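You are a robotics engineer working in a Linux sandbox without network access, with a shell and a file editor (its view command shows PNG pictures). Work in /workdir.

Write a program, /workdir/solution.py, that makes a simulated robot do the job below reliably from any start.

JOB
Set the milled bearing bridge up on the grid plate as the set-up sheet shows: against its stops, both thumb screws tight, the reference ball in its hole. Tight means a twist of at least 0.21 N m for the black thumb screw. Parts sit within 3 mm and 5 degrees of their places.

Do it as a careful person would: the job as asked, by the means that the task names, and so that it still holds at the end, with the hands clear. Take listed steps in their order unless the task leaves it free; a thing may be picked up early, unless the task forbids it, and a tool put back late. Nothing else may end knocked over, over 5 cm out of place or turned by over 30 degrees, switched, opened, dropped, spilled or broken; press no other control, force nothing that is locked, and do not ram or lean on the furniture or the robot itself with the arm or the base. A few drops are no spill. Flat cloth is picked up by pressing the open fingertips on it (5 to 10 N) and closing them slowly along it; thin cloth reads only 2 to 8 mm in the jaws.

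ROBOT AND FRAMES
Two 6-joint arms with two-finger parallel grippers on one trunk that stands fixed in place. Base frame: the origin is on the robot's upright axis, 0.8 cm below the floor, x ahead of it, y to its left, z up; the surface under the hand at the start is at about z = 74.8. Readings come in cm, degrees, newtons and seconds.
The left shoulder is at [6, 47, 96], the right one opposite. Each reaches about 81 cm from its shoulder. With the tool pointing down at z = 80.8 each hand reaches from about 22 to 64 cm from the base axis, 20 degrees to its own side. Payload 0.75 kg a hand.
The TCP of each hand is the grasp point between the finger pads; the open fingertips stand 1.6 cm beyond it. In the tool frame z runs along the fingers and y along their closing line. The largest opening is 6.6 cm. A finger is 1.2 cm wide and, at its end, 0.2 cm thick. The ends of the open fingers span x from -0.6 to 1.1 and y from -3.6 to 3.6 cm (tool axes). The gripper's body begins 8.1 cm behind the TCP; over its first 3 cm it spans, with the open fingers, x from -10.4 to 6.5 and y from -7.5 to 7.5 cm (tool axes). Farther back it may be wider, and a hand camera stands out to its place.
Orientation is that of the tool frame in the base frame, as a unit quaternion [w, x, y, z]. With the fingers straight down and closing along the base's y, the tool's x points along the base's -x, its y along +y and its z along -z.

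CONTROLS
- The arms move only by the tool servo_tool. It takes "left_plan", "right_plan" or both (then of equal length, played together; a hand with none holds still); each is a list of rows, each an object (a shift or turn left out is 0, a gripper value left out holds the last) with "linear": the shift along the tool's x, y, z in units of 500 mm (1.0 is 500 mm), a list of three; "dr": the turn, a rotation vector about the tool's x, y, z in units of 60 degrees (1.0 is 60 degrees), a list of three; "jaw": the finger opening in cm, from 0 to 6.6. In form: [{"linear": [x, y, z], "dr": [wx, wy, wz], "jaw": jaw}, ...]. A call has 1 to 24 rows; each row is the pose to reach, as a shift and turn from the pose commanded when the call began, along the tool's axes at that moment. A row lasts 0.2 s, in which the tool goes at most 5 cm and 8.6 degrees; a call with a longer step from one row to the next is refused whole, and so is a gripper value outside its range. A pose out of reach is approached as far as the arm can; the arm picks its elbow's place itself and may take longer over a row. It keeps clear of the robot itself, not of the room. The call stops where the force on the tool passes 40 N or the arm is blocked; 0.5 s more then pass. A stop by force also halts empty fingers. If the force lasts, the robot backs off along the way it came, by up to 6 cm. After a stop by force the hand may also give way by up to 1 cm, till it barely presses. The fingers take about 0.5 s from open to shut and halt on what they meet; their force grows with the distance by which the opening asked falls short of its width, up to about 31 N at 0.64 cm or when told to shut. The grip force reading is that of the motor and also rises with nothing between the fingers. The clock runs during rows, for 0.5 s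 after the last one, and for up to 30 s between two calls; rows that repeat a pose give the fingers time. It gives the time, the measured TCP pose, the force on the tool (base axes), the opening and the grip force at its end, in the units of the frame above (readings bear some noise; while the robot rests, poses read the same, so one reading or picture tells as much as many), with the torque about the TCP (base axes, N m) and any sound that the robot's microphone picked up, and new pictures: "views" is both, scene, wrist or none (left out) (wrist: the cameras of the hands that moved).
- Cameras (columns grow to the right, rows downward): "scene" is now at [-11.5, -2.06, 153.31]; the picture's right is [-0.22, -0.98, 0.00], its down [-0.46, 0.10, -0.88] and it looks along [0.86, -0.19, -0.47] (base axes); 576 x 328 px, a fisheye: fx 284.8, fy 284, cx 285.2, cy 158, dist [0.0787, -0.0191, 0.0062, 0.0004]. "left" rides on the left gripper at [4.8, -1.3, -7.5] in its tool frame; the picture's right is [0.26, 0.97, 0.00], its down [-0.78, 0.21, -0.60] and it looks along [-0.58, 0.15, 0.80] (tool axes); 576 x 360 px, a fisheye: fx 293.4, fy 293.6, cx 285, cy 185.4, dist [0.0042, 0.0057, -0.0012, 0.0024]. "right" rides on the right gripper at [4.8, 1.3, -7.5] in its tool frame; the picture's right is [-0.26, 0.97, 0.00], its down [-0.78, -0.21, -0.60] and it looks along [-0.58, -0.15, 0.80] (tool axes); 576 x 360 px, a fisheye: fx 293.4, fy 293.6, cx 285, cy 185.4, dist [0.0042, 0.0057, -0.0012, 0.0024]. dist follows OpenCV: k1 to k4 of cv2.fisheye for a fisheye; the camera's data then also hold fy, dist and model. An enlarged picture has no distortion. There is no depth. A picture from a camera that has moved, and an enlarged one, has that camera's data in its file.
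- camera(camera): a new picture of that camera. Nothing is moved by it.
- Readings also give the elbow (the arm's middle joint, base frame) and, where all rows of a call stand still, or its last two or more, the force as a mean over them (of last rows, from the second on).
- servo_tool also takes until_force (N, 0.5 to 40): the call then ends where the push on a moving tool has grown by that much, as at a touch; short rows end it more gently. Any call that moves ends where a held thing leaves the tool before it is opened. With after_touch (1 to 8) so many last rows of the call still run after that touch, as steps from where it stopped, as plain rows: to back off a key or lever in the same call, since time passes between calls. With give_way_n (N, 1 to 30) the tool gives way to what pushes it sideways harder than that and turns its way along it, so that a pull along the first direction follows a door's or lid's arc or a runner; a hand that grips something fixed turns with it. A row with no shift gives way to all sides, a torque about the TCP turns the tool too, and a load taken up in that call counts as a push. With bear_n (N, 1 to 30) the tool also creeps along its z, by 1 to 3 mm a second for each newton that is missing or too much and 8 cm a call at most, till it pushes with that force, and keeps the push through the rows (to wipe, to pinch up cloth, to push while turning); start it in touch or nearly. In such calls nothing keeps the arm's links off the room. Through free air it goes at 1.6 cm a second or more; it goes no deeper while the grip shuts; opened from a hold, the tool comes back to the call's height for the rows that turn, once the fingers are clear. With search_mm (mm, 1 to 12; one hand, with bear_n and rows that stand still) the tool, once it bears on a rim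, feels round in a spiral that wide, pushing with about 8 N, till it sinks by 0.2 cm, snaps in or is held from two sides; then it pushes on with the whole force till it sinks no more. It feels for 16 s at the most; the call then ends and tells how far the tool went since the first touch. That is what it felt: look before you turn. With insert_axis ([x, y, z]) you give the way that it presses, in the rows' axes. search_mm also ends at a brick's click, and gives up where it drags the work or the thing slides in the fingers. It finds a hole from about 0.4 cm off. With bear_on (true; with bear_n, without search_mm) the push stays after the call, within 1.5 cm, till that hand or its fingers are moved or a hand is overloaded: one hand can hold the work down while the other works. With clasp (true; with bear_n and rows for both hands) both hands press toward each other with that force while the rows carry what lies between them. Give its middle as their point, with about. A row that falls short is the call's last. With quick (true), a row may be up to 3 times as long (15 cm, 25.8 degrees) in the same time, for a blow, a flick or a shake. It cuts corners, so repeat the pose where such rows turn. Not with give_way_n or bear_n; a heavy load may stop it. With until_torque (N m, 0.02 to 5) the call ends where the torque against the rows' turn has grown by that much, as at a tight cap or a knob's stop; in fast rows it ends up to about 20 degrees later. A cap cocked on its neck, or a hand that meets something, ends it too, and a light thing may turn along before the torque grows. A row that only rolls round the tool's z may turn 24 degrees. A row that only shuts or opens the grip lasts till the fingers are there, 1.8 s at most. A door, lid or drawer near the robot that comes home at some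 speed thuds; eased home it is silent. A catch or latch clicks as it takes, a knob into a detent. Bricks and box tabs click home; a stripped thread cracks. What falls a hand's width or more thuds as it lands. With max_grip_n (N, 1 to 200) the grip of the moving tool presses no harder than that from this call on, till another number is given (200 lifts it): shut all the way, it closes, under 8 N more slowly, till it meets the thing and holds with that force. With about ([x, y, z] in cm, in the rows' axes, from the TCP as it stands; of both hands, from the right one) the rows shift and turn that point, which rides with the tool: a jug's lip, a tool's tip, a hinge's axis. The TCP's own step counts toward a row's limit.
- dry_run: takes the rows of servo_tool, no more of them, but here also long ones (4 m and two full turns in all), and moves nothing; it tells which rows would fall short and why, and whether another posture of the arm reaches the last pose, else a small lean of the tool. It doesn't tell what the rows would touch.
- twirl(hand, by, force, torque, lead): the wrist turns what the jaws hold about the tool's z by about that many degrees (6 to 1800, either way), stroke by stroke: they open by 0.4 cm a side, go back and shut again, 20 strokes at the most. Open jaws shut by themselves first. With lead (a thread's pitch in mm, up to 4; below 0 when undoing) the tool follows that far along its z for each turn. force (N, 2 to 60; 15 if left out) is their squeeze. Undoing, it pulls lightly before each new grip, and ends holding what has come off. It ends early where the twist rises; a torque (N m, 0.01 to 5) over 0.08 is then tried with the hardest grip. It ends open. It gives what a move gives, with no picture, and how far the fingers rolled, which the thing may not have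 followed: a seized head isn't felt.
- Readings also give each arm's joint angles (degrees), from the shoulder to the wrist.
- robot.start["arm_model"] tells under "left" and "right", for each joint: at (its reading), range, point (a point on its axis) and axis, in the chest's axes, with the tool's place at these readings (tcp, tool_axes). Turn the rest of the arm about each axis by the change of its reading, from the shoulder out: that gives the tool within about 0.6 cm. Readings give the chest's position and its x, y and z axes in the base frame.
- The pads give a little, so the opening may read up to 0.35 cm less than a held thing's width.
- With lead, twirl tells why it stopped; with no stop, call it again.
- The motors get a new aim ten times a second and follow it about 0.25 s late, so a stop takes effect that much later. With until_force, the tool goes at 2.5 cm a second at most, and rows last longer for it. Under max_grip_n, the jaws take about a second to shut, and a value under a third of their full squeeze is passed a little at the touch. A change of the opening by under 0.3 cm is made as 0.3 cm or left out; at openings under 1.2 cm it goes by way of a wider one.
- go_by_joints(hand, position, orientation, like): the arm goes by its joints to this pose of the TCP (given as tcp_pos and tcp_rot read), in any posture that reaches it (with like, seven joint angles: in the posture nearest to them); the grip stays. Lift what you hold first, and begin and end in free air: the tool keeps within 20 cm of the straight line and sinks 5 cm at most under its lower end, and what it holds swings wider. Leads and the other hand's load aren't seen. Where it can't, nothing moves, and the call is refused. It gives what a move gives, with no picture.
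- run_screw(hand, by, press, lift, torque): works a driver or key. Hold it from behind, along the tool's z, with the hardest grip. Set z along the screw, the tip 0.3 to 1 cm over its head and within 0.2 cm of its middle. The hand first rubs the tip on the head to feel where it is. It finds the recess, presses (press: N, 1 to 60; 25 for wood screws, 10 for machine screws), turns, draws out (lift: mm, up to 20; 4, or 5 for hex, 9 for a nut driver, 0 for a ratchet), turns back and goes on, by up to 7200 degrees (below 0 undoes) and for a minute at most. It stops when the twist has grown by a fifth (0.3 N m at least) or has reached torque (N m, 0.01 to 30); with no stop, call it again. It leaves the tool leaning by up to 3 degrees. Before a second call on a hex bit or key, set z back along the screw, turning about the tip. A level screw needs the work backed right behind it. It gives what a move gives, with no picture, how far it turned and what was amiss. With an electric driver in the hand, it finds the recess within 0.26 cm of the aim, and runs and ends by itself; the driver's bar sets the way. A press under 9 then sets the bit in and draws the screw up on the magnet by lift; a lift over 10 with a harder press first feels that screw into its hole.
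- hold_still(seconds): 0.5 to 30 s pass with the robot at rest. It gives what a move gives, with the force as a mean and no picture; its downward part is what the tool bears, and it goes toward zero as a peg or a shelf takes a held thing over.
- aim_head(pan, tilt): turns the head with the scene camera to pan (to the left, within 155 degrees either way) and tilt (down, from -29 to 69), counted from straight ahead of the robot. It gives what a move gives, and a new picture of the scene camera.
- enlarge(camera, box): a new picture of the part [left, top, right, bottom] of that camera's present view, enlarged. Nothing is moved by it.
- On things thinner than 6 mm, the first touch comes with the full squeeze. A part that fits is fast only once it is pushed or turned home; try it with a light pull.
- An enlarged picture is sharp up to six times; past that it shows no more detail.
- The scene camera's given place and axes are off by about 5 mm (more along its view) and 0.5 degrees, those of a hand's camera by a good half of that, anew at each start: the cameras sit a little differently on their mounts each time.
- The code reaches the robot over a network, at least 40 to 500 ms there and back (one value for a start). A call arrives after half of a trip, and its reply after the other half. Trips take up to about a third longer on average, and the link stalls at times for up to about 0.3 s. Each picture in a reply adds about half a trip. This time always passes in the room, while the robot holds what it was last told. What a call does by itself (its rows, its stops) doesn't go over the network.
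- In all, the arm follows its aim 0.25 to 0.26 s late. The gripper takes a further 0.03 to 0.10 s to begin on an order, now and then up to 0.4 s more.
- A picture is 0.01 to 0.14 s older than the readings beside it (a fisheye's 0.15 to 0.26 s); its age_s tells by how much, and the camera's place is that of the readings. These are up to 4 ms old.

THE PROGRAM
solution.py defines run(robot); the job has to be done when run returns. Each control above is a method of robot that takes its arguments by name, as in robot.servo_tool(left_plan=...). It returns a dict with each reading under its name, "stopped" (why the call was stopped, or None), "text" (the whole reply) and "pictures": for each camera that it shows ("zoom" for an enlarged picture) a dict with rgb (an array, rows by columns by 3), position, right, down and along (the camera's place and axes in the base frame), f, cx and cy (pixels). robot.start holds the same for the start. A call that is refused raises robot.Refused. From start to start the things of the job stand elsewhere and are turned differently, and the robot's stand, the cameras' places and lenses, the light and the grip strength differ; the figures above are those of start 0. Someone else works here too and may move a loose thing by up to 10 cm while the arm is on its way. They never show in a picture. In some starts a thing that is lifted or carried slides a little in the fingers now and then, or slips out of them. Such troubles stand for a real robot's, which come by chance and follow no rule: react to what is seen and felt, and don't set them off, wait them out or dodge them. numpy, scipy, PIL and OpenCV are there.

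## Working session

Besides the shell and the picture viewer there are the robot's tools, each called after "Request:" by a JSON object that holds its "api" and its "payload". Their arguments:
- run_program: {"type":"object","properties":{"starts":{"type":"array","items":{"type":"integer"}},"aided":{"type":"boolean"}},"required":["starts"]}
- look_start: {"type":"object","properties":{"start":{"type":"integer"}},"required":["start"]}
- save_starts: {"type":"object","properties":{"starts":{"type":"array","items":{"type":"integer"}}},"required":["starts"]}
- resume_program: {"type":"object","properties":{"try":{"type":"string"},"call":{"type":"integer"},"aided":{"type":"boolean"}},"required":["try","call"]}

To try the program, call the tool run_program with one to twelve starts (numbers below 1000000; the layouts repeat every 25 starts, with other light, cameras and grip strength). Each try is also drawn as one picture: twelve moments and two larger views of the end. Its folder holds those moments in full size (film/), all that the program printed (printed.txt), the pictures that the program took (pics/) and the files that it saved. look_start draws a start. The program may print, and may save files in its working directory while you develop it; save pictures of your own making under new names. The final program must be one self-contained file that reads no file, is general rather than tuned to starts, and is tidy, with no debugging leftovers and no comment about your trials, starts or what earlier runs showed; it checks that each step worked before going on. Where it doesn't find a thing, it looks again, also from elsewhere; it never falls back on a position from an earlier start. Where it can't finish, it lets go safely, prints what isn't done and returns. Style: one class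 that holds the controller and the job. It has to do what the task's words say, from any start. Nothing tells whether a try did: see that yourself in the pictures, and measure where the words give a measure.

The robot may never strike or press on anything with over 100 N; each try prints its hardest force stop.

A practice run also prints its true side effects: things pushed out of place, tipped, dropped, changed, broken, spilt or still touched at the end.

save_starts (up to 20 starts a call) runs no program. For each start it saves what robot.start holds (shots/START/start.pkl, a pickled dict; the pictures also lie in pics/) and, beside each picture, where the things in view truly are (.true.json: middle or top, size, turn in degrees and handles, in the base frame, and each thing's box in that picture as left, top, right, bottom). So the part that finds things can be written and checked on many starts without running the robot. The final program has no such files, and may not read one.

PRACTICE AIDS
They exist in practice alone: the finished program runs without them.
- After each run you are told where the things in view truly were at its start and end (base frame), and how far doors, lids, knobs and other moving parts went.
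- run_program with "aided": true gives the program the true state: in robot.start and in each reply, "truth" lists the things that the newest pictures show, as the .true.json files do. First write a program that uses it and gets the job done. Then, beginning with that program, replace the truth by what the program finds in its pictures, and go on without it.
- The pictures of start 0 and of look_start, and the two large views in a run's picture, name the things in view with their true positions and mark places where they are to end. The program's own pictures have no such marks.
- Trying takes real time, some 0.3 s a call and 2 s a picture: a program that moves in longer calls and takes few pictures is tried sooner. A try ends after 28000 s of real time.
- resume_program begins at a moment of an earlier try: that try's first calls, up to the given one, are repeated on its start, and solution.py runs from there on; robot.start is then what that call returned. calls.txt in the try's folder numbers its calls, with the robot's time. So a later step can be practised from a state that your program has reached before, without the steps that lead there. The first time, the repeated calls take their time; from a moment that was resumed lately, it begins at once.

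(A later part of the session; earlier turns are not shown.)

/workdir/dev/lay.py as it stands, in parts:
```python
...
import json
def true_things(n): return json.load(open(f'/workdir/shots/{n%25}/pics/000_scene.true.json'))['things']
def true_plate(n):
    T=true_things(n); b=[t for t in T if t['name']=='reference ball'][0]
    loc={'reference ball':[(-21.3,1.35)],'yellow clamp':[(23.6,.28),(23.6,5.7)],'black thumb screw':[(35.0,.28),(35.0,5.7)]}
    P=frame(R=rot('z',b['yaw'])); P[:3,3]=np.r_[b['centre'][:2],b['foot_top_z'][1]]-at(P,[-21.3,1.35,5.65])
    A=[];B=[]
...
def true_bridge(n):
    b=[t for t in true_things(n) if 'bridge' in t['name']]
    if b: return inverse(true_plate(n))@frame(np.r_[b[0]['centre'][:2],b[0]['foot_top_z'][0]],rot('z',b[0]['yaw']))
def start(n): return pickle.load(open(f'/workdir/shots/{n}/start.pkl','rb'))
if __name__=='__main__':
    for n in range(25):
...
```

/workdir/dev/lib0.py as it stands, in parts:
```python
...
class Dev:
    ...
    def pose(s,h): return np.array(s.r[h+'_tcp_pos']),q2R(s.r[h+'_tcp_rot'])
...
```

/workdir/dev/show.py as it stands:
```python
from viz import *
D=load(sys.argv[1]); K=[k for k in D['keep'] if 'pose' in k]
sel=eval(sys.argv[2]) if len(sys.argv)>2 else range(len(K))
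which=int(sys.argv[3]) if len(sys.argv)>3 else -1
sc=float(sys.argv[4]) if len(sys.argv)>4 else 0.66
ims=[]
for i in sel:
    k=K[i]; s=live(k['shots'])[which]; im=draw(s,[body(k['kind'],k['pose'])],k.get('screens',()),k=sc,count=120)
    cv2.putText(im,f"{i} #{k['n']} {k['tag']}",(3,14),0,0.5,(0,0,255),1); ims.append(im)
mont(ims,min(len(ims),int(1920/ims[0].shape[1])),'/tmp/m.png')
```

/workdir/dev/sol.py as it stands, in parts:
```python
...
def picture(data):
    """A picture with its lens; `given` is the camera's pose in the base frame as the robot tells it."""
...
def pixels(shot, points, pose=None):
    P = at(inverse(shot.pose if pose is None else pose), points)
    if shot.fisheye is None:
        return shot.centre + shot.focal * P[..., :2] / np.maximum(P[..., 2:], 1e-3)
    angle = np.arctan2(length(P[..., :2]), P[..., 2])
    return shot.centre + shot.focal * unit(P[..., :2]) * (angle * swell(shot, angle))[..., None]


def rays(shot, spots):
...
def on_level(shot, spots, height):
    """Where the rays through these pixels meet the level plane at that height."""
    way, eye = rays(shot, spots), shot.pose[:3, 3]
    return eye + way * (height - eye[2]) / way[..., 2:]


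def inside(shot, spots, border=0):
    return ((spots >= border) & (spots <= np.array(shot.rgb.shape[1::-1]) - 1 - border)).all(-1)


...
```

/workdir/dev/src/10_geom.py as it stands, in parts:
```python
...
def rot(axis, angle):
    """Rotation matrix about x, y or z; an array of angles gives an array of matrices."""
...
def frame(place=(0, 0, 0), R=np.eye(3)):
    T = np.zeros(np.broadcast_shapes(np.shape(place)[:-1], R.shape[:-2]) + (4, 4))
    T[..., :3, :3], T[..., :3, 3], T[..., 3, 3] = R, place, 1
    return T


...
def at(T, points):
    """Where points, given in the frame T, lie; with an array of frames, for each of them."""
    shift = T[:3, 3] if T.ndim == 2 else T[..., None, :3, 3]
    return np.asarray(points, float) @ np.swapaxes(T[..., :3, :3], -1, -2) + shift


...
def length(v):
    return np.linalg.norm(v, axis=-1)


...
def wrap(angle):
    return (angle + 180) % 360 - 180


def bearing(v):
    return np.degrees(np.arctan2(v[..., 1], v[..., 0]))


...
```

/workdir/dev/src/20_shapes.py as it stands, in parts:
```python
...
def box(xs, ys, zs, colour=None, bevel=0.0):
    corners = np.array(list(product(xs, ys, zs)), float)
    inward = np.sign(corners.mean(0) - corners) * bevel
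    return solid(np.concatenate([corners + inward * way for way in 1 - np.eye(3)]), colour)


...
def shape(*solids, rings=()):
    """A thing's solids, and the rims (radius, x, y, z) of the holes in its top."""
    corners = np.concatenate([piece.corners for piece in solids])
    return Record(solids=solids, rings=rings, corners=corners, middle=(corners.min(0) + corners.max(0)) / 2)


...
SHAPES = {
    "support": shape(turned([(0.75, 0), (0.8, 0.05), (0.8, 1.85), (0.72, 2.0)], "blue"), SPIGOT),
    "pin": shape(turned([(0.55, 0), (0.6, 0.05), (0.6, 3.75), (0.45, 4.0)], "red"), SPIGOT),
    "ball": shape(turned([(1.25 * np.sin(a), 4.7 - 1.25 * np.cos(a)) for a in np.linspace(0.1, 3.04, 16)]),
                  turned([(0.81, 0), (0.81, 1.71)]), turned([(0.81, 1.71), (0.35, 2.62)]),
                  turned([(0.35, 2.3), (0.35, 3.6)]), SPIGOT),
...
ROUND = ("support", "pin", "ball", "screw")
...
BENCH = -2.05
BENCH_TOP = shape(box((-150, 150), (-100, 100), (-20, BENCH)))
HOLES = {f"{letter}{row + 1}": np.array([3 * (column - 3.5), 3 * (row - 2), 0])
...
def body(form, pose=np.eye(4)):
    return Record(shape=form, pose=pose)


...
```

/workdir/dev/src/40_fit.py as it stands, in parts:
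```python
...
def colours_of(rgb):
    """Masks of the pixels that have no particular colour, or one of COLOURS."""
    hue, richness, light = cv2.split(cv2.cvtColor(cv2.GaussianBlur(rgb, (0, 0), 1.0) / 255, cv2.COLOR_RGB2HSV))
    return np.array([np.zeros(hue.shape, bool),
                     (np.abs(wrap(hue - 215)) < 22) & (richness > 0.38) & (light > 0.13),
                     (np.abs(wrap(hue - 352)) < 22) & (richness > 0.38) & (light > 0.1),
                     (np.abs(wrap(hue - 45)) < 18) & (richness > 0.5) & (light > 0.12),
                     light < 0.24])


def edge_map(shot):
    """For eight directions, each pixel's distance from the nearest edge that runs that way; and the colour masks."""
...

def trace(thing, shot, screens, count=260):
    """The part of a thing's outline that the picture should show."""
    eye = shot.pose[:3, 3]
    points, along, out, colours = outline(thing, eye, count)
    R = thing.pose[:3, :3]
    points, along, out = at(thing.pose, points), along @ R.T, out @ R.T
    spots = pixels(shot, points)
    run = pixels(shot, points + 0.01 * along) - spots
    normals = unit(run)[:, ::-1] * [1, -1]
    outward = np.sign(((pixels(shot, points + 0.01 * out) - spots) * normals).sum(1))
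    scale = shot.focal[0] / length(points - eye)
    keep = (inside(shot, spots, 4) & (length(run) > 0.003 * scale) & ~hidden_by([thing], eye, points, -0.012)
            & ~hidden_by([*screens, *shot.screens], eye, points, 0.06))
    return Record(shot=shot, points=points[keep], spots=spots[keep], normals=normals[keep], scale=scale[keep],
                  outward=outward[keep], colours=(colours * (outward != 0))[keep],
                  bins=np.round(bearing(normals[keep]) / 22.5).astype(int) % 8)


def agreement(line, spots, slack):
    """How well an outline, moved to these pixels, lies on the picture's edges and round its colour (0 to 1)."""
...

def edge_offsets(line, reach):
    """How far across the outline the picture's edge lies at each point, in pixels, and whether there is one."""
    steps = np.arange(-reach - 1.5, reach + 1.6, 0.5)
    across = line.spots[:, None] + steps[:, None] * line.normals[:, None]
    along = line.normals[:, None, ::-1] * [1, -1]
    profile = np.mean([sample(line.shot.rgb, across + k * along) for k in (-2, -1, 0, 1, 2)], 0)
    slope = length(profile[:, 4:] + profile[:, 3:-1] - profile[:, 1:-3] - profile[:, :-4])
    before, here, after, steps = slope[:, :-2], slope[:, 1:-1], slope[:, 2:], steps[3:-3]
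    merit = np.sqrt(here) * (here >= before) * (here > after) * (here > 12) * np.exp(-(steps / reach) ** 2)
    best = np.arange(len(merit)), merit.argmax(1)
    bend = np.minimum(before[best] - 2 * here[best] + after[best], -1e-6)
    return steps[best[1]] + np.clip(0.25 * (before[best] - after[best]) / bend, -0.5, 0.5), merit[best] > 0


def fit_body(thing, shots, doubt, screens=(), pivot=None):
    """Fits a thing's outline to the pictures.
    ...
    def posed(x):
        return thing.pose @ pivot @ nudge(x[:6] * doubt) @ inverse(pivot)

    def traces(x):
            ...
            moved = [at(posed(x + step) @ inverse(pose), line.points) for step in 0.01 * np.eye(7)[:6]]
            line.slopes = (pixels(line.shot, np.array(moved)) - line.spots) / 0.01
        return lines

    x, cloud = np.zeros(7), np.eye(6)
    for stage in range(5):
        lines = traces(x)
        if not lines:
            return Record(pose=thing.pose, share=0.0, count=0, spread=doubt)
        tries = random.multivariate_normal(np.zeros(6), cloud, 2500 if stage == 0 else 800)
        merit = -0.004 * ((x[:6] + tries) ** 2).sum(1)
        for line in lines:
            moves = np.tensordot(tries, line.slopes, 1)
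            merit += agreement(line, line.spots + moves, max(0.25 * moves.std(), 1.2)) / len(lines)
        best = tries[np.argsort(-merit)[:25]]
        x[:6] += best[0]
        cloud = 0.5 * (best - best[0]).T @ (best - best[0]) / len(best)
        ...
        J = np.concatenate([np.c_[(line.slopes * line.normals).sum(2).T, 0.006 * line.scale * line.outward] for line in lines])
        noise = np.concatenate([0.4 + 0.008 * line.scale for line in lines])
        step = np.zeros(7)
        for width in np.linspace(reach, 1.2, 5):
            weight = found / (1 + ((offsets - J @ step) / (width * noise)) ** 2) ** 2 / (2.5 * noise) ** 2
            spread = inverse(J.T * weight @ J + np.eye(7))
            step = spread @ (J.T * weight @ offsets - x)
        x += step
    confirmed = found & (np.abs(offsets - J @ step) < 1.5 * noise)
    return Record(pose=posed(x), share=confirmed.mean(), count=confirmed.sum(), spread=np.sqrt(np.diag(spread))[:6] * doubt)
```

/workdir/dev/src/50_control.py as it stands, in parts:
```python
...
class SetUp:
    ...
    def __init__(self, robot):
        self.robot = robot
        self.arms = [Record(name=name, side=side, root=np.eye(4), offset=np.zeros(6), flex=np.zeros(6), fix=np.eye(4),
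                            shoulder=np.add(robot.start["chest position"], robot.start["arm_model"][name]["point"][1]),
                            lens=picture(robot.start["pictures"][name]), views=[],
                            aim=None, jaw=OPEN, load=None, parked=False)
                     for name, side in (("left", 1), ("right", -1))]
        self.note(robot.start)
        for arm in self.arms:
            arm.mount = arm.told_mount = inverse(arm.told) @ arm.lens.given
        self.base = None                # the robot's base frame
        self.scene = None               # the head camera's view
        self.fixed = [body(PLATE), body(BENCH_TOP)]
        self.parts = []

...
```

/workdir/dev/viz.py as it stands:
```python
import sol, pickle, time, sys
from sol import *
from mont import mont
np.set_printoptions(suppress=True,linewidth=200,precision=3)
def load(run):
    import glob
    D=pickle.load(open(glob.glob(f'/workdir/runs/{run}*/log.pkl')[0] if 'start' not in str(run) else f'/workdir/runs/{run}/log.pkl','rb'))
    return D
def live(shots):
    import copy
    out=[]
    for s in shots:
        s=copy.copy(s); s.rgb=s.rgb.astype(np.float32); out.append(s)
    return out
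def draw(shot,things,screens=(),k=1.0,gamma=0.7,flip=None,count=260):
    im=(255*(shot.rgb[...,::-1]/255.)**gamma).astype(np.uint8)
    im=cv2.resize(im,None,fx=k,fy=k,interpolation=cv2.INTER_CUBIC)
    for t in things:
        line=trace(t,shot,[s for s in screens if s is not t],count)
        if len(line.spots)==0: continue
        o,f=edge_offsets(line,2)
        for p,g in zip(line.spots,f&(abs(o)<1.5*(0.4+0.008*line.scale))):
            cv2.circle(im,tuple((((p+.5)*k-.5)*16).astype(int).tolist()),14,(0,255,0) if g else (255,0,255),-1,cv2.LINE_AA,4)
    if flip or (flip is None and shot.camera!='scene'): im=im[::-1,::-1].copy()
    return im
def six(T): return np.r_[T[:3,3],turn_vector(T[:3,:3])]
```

```bash
cd /workdir && python3 - <<'EOF'
p='/workdir/dev/src/40_fit.py'; s=open(p).read()
s=s.replace('''(np.abs(wrap(hue - 215)) < 22) & (richness > 0.38) & (light > 0.13),
                     (np.abs(wrap(hue - 352)) < 22) & (richness > 0.38) & (light > 0.1),
                     (np.abs(wrap(hue - 45)) < 18) & (richness > 0.5) & (light > 0.12),
                     light < 0.24])''','''(np.abs(wrap(hue - 212)) < 30) & (richness > 0.25) & (light > 0.13),
                     (np.abs(wrap(hue - 358)) < 28) & (richness > 0.36) & (light > 0.1),
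                     (np.abs(wrap(hue - 45)) < 18) & (richness > 0.45) & (light > 0.12),
                     light < 0.33])''')
s=s.replace('''def trace(thing, shot, screens, count=260):''','''def trace(thing, shot, screens, count=260, border=4):''').replace("inside(shot, spots, 4) & (length(run)","inside(shot, spots, border) & (length(run)")
s=s.replace('''def edge_offsets(line, reach):''','''def sightings(form, stances, shot, wanted):
    """The likeliest poses of a thing in the picture. Each of the stances may be shifted sideways to wanted places."""
    colour = form.solids[0].colour
    apart, masks = edge_map(shot)
    telling = cv2.erode(masks[colour].astype(np.uint8), np.ones((3, 3))) if colour else (apart.min(0) < 1).astype(np.uint8)
    tile = int(min(0.22 * shot.focal[0], 192))
    spots = np.argwhere(cv2.dilate(telling, np.ones((41, 41)))[::4, ::4])[:, ::-1] * 4
    tiles = spots // tile @ [1, 100]
    found = []
    for stance, ground in stances:
        middle = at(stance, form.middle)
        places = on_level(shot, spots, middle[2])
        fitting = wanted(places, ground) & (rays(shot, spots)[:, 2] < -0.3)
        for number in np.unique(tiles[fitting]):
            members = np.flatnonzero(fitting & (tiles == number))
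            centre = places[members].mean(0)
            line = trace(body(form, frame(centre - middle) @ stance), shot, [body(GROUND, frame([0, 0, ground]))], 90, -999)
            if len(line.spots) >= 30:
                moved = line.spots + (spots[members] - pixels(shot, centre))[:, None]
                merit = agreement(line, moved, 2 + 0.015 * np.ptp(line.spots, axis=0).max())
                found.append((merit.max(), frame(places[members[merit.argmax()]] - middle) @ stance, ground))
    return sorted(found, key=lambda entry: -entry[0])


def edge_offsets(line, reach):''')
s=s.replace('''    confirmed = found & (np.abs(offsets - J @ step) < 1.5 * noise)
    return Record(pose=posed(x), share=confirmed.mean(), count=confirmed.sum(), spread=np.sqrt(np.diag(spread))[:6] * doubt)
''','''    confirmed = found & (np.abs(offsets - J @ step) < 2 * noise)
    lines = traces(x) or lines
    merit = np.mean([agreement(line, line.spots, 1.2 + 0.015 * line.scale) for line in lines])
    return Record(pose=posed(x), merit=merit, share=confirmed.mean(), count=confirmed.sum(), spread=np.sqrt(np.diag(spread))[:6] * doubt)
''').replace("share=0.0, count=0","merit=0.0, share=0.0, count=0")
open(p,'w').write(s)
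p='/workdir/dev/src/20_shapes.py'; s=open(p).read()
s=s.replace("BENCH_TOP = shape(box((-150, 150), (-100, 100), (-20, BENCH)))","GROUND = shape(box((-150, 150), (-100, 100), (-20, 0)))")
open(p,'w').write(s)
p='/workdir/dev/src/50_control.py'; s=open(p).read()
s=s.replace("body(BENCH_TOP)","body(GROUND, frame([0, 0, BENCH]))")
open(p,'w').write(s)
EOF
sed -i 's/body(k\[.kind.\],/body(SHAPES[k["kind"]],/' dev/show.py
cat > dev/an11.py <<'EOF'
from viz import *
from lay import true_bridge
ST={'support':-.3,'pin':-.3,'ball':-.3,'clamp':-.3,'screw':3.65,'bridge':BENCH}
TR={'support':[(-29.7,1.3),(-33.9,-3.5),(-25.5,-3.5)],'pin':[(-33.9,1.3),(-25.5,1.3),(-29.7,-3.5)],'ball':[(-21.3,1.3)],'clamp':[(21.3,.28),(21.3,5.7)],'screw':[(35,.28),(35,5.7)]}
for n in map(int,sys.argv[1:]):
    S=live(load(f'017_start{n}')['keep'][0]['shots'])[1:]; TR['bridge']=[true_bridge(n)[:2,3]]
    for kind in ST:
        t=time.time(); form=SHAPES[kind]; good=[];bad=[]; tf=0
        for s in (S[0],S[2]):
            st=[(frame([0,0,ST[kind]],rot('z',y)),ST[kind]) for y in ([0] if kind in ROUND else range(0,360,10))]
            C=sightings(form,st,s,lambda p,g:p[:,1]<8.5); seen=[]
            for m,P,g in C:
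                if m<0.3 or len(seen)>=len(TR[kind])+2: break
                if any(length(at(P,form.corners[::7])-at(Q,form.corners[::7])).max()<2.5 for Q in seen): continue
                seen.append(P); t0=time.time()
                f=fit_body(body(form,P),[s],[.25,.25,.05,0,0,0 if kind in ROUND else 5],[body(GROUND,frame([0,0,g]))],frame(form.middle)); tf+=time.time()-t0
                e=length(f.pose[:2,3]-np.array(TR[kind])).min(); ok=e<1 and (kind in ROUND or abs(bearing(f.pose[:3,0]))<90)
                (good if ok else bad).append('%.2f/%.2f'%(m,f.merit)+('(%.2f)'%e if ok else '[%d]'%e))
        print(n,kind,'%.1f %.1fs'%(time.time()-t-tf,tf),'good',*good,' BAD',*bad)
EOF
bash dev/build.sh; python3 dev/an11.py 100 111 115 118 & python3 dev/an11.py 106 112 103 113 > /tmp/o2; wait; cat /tmp/o2
```

```text
100 support 0.3 0.4s good 0.94/0.89(0.23) 0.89/0.91(0.23) 0.83/0.91(0.24)  BAD
100 pin 0.0 0.5s good 0.94/0.90(0.21) 0.88/0.88(0.22) 0.86/0.91(0.22)  BAD
100 ball 0.1 0.6s good 0.90/0.78(0.27)  BAD 0.58/0.44[13] 0.54/0.31[7] 0.54/0.25[46] 0.54/0.26[43] 0.53/0.29[46]
100 clamp 0.3 0.6s good 0.90/0.74(0.19) 0.87/0.75(0.16)  BAD 0.83/0.61[4] 0.67/0.53[4]
100 screw 0.1 0.5s good 0.87/0.80(0.03)  BAD 0.46/0.28[48] 0.43/0.25[48] 0.31/0.13[70] 0.38/0.26[29]
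100 bridge 2.4 0.8s good 0.86/0.73(0.05) 0.73/0.48(0.39)  BAD 0.58/0.26[59] 0.58/0.25[56] 0.56/0.20[52] 0.72/0.45[0]
111 support 0.3 0.3s good 0.94/0.90(0.21) 0.76/0.82(0.22)  BAD
111 pin 0.0 0.3s good 0.93/0.88(0.20) 0.86/0.89(0.21)  BAD
111 ball 0.1 0.6s good 0.91/0.74(0.24)  BAD 0.59/0.39[13] 0.50/0.35[8] 0.59/0.31[56] 0.55/0.34[35] 0.54/0.32[56]
111 clamp 0.3 0.4s good 0.89/0.75(0.11) 0.85/0.75(0.12)  BAD 0.76/0.59[4] 0.70/0.54[4]
111 screw 0.0 0.3s good 0.92/0.77(0.08) 0.88/0.72(0.08)  BAD 0.37/0.20[27]
111 bridge 2.5 0.7s good 0.88/0.83(0.12) 0.67/0.82(0.13)  BAD 0.61/0.30[44] 0.58/0.26[47] 0.57/0.31[44] 0.67/0.30[19]
115 support 0.2 0.1s good 0.62/0.65(0.19) 0.51/0.61(0.19)  BAD
115 pin 0.0 0.1s good 0.91/0.88(0.18) 0.85/0.87(0.18)  BAD
115 ball 0.1 0.4s good 0.92/0.79(0.23)  BAD 0.51/0.31[7] 0.49/0.38[6] 0.63/0.37[43] 0.61/0.36[57] 0.56/0.32[43]
115 clamp 0.3 0.4s good 0.93/0.74(0.12)  BAD 0.80/0.63[4] 0.67/0.35[0] 0.64/0.34[1]
115 screw 0.1 0.5s good 0.81/0.73(0.10) 0.79/0.67(0.12)  BAD 0.40/0.50[48] 0.32/0.24[27] 0.30/0.16[29]
115 bridge 3.4 0.6s good 0.82/0.79(0.03)  BAD 0.62/0.29[43] 0.59/0.27[43] 0.56/0.23[41] 0.68/0.32[22] 0.67/0.29[19]
118 support 0.3 0.2s good 0.91/0.90(0.20) 0.89/0.91(0.20)  BAD
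118 pin 0.0 0.2s good 0.93/0.84(0.19) 0.87/0.87(0.19)  BAD
118 ball 0.1 0.7s good 0.85/0.72(0.23)  BAD 0.55/0.37[13] 0.47/0.23[10] 0.59/0.33[46] 0.56/0.36[43] 0.55/0.29[42]
118 clamp 0.3 0.4s good 0.93/0.74(0.14) 0.84/0.74(0.13)  BAD 0.76/0.60[4] 0.69/0.51[4]
118 screw 0.0 0.3s good 0.91/0.76(0.06)  BAD 0.31/0.35[48] 0.36/0.21[27]
118 bridge 2.3 0.5s good 0.81/0.69(0.15)  BAD 0.56/0.28[49] 0.56/0.29[49] 0.53/0.24[52] 0.69/0.34[14] 0.69/0.30[12]
106 support 0.3 0.2s good 0.90/0.89(0.21) 0.89/0.87(0.19)  BAD
106 pin 0.0 0.3s good 0.92/0.87(0.19) 0.86/0.87(0.19)  BAD
106 ball 0.1 0.8s good 0.83/0.78(0.21)  BAD 0.60/0.42[13] 0.50/0.37[8] 0.54/0.31[57] 0.53/0.32[43] 0.49/0.26[46]
106 clamp 0.4 0.7s good 0.93/0.73(0.17) 0.89/0.74(0.17)  BAD 0.82/0.58[4] 0.72/0.52[4]
106 screw 0.0 0.2s good 0.93/0.75(0.05)  BAD 0.34/0.19[27]
106 bridge 2.5 0.7s good 0.93/0.78(0.02) 0.67/0.78(0.02)  BAD 0.60/0.31[46] 0.54/0.28[46] 0.53/0.22[49] 0.72/0.43[0]
112 support 0.3 0.2s good 0.94/0.91(0.17) 0.62/0.91(0.19)  BAD
112 pin 0.0 0.5s good 0.88/0.90(0.17) 0.87/0.90(0.16) 0.87/0.90(0.15)  BAD
112 ball 0.1 0.8s good 0.91/0.83(0.20)  BAD 0.58/0.38[13] 0.49/0.38[6] 0.51/0.27[57] 0.48/0.26[43] 0.44/0.23[41]
112 clamp 0.3 0.7s good 0.83/0.74(0.17) 0.61/0.76(0.17)  BAD 0.67/0.55[4] 0.63/0.55[4]
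112 screw 0.1 0.6s good 0.90/0.76(0.06)  BAD 0.46/0.25[47] 0.46/0.26[27] 0.42/0.23[12] 0.40/0.22[27]
112 bridge 4.5 0.7s good  BAD 0.62/0.27[52] 0.61/0.31[49] 0.57/0.26[52] 0.64/0.29[7] 0.63/0.30[9] 0.58/0.23[8]
103 support 0.3 0.5s good 0.89/0.89(0.17) 0.89/0.91(0.16) 0.88/0.91(0.17)  BAD
103 pin 0.0 0.4s good 0.98/0.91(0.15) 0.86/0.91(0.16) 0.84/0.89(0.15)  BAD
103 ball 0.1 0.4s good 0.87/0.82(0.20)  BAD 0.66/0.41[13] 0.60/0.42[6] 0.63/0.39[58] 0.58/0.25[46] 0.52/0.27[54]
103 clamp 0.3 0.3s good 0.89/0.77(0.21) 0.88/0.80(0.19)  BAD 0.80/0.59[4] 0.68/0.55[4]
103 screw 0.0 0.3s good 0.88/0.76(0.14) 0.87/0.75(0.15)  BAD 0.49/0.50[50] 0.42/0.22[48]
103 bridge 3.2 0.7s good 0.90/0.73(0.01)  BAD 0.62/0.27[48] 0.62/0.27[46] 0.59/0.25[48] 0.74/0.42[0] 0.73/0.32[24]
113 support 0.4 0.3s good 0.98/0.91(0.18) 0.88/0.93(0.17)  BAD
113 pin 0.0 0.4s good 0.94/0.90(0.16) 0.92/0.92(0.15)  BAD
113 ball 0.1 0.8s good 0.87/0.77(0.20)  BAD 0.56/0.37[8] 0.53/0.40[13] 0.58/0.31[42] 0.58/0.33[44] 0.56/0.30[57]
113 clamp 0.4 0.3s good 0.94/0.73(0.16) 0.92/0.73(0.16)  BAD 0.80/0.61[4] 0.71/0.53[4]
113 screw 0.0 0.2s good 0.97/0.77(0.07)  BAD 0.44/0.33[46] 0.35/0.25[48] 0.34/0.19[27]
113 bridge 2.1 0.3s good 0.78/0.71(0.04)  BAD 0.61/0.33[44] 0.60/0.32[45] 0.54/0.22[44] 0.67/0.37[24] 0.67/0.31[23]
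```

```bash
cd /workdir && python3 - <<'EOF'
s=open('dev/lay.py').read()
s=s.replace("def true_things(n): return json.load(open(f'/workdir/shots/{n%25}/pics/000_scene.true.json'))['things']","""def true_things(n):
    import glob
    if n>=100: 
        t=load(f'017_start{n}')['log'][0]['r']['truth']; return t['things'] if isinstance(t,dict) else t
    return json.load(open(f'/workdir/shots/{n}/pics/000_scene.true.json'))['things']""")
s=s.replace("""    b=[t for t in true_things(n) if 'bridge' in t['name']]
    if b: return""","""  for n in (n%25,n%25+25):
    if n>44: break
    b=[t for t in true_things(n) if 'bridge' in t['name']]
    if b: return""")
s=s[:s.index("if __name__")]+'''ALL=list(range(45))+[100,103,106,107,111,115,112,118,119,113]
if __name__=='__main__':
    for n in ALL:
        P=true_plate(n); B=true_bridge(n)
        if length(P[:2,3]-[57.5,-2])>5.5: print(n,P[:3,3].round(1),bearing(P[:3,0]).round(1),'bridge',None if B is None else (six(B)[[0,1,5]].round(1),'boss at',at(P@B,[2,0,0]).round(1)))
'''
open('dev/lay.py','w').write(s)
EOF
python3 dev/lay.py
```

```text
0 [56.7  4.5 76.9] -75.5 bridge (array([ 29.4, -14.7, -26.5]), 'boss at', array([ 49.4, -29.6,  74.8]))
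3 [57.3  3.5 75.9] -76.7 bridge (array([ 16.7, -20.7, -17.3]), 'boss at', array([ 40.9, -19.5,  73.8]))
5 [ 40.5 -42.7  76.4] -125.5 bridge None
6 [ 65.  -12.8  76.1] -78.5 bridge (array([ 16.5, -21.8, -17.5]), 'boss at', array([ 46.8, -35.3,  74.1]))
7 [ 62.  -10.   76.6] -86.7 bridge (array([ 26.8, -12.5,  15.7]), 'boss at', array([ 51.7, -39.4,  74.4]))
11 [ 33.4 -75.5  76.4] -134.4 bridge (array([ 15.9, -19.4, -23.6]), 'boss at', array([  6.5, -73.9,  74.2]))
14 [ 39.1 -43.2  76.6] -128.3 bridge (array([ 25.5, -20.2,  -7.7]), 'boss at', array([  6. , -52.1,  74.5]))
15 [ 54.7 -23.4  75.2] -102.8 bridge (array([ 15. , -18.1, -26.2]), 'boss at', array([ 32.4, -35.6,  73.1]))
20 [ 32.3 -47.6  76.6] -137.0 bridge None
23 [58.3 -8.2 75.6] -89.8 bridge (array([ 27.1, -19.2, -20.2]), 'boss at', array([ 38.5, -37.3,  73.4]))
25 [ 61.7 -14.8  76.4] -75.6 bridge (array([ 29.4, -14.7, -26.5]), 'boss at', array([ 54.4, -48.9,  74.2]))
28 [57.3  3.5 75.4] -76.7 bridge (array([ 16.7, -20.7, -17.3]), 'boss at', array([ 40.9, -19.5,  73.3]))
29 [ 40.4 -43.3  76.4] -127.6 bridge (array([ 20.1, -21. ,  14.5]), 'boss at', array([ 10.7, -48.3,  74.3]))
30 [ 40.5 -42.7  76.1] -125.5 bridge None
34 [65.4 -9.5 76.4] -89.1 bridge (array([ 29.7, -13.4,  -2.9]), 'boss at', array([ 52.3, -41.4,  74.2]))
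36 [ 56.8 -10.   76.8] -89.4 bridge (array([ 15.9, -19.4, -23.6]), 'boss at', array([ 36.7, -27.9,  74.6]))
38 [ 39.  -41.7  76.6] -128.1 bridge (array([ 14.2, -22.6,  38. ]), 'boss at', array([ 12.4, -40.9,  74.5]))
41 [ 39.6 -40.7  76.4] -123.7 bridge (array([ 26.2, -13.7,  13.8]), 'boss at', array([ 13. , -56.7,  74.3]))
100 [ 61.7 -14.8  76.1] -75.5 bridge (array([ 29.4, -14.7, -26.5]), 'boss at', array([ 54.4, -48.9,  74. ]))
103 [ 61.9 -16.   76.4] -76.7 bridge (array([ 16.7, -20.7, -17.3]), 'boss at', array([ 45.5, -39. ,  74.2]))
115 [ 54.7 -23.4  75.4] -102.8 bridge (array([ 15. , -18.1, -26.2]), 'boss at', array([ 32.4, -35.6,  73.3]))
112 [ 41.4 -42.3  75.4] -125.9 bridge (array([23.5, -8. ,  2.9]), 'boss at', array([ 20. , -58.3,  73.4]))
```

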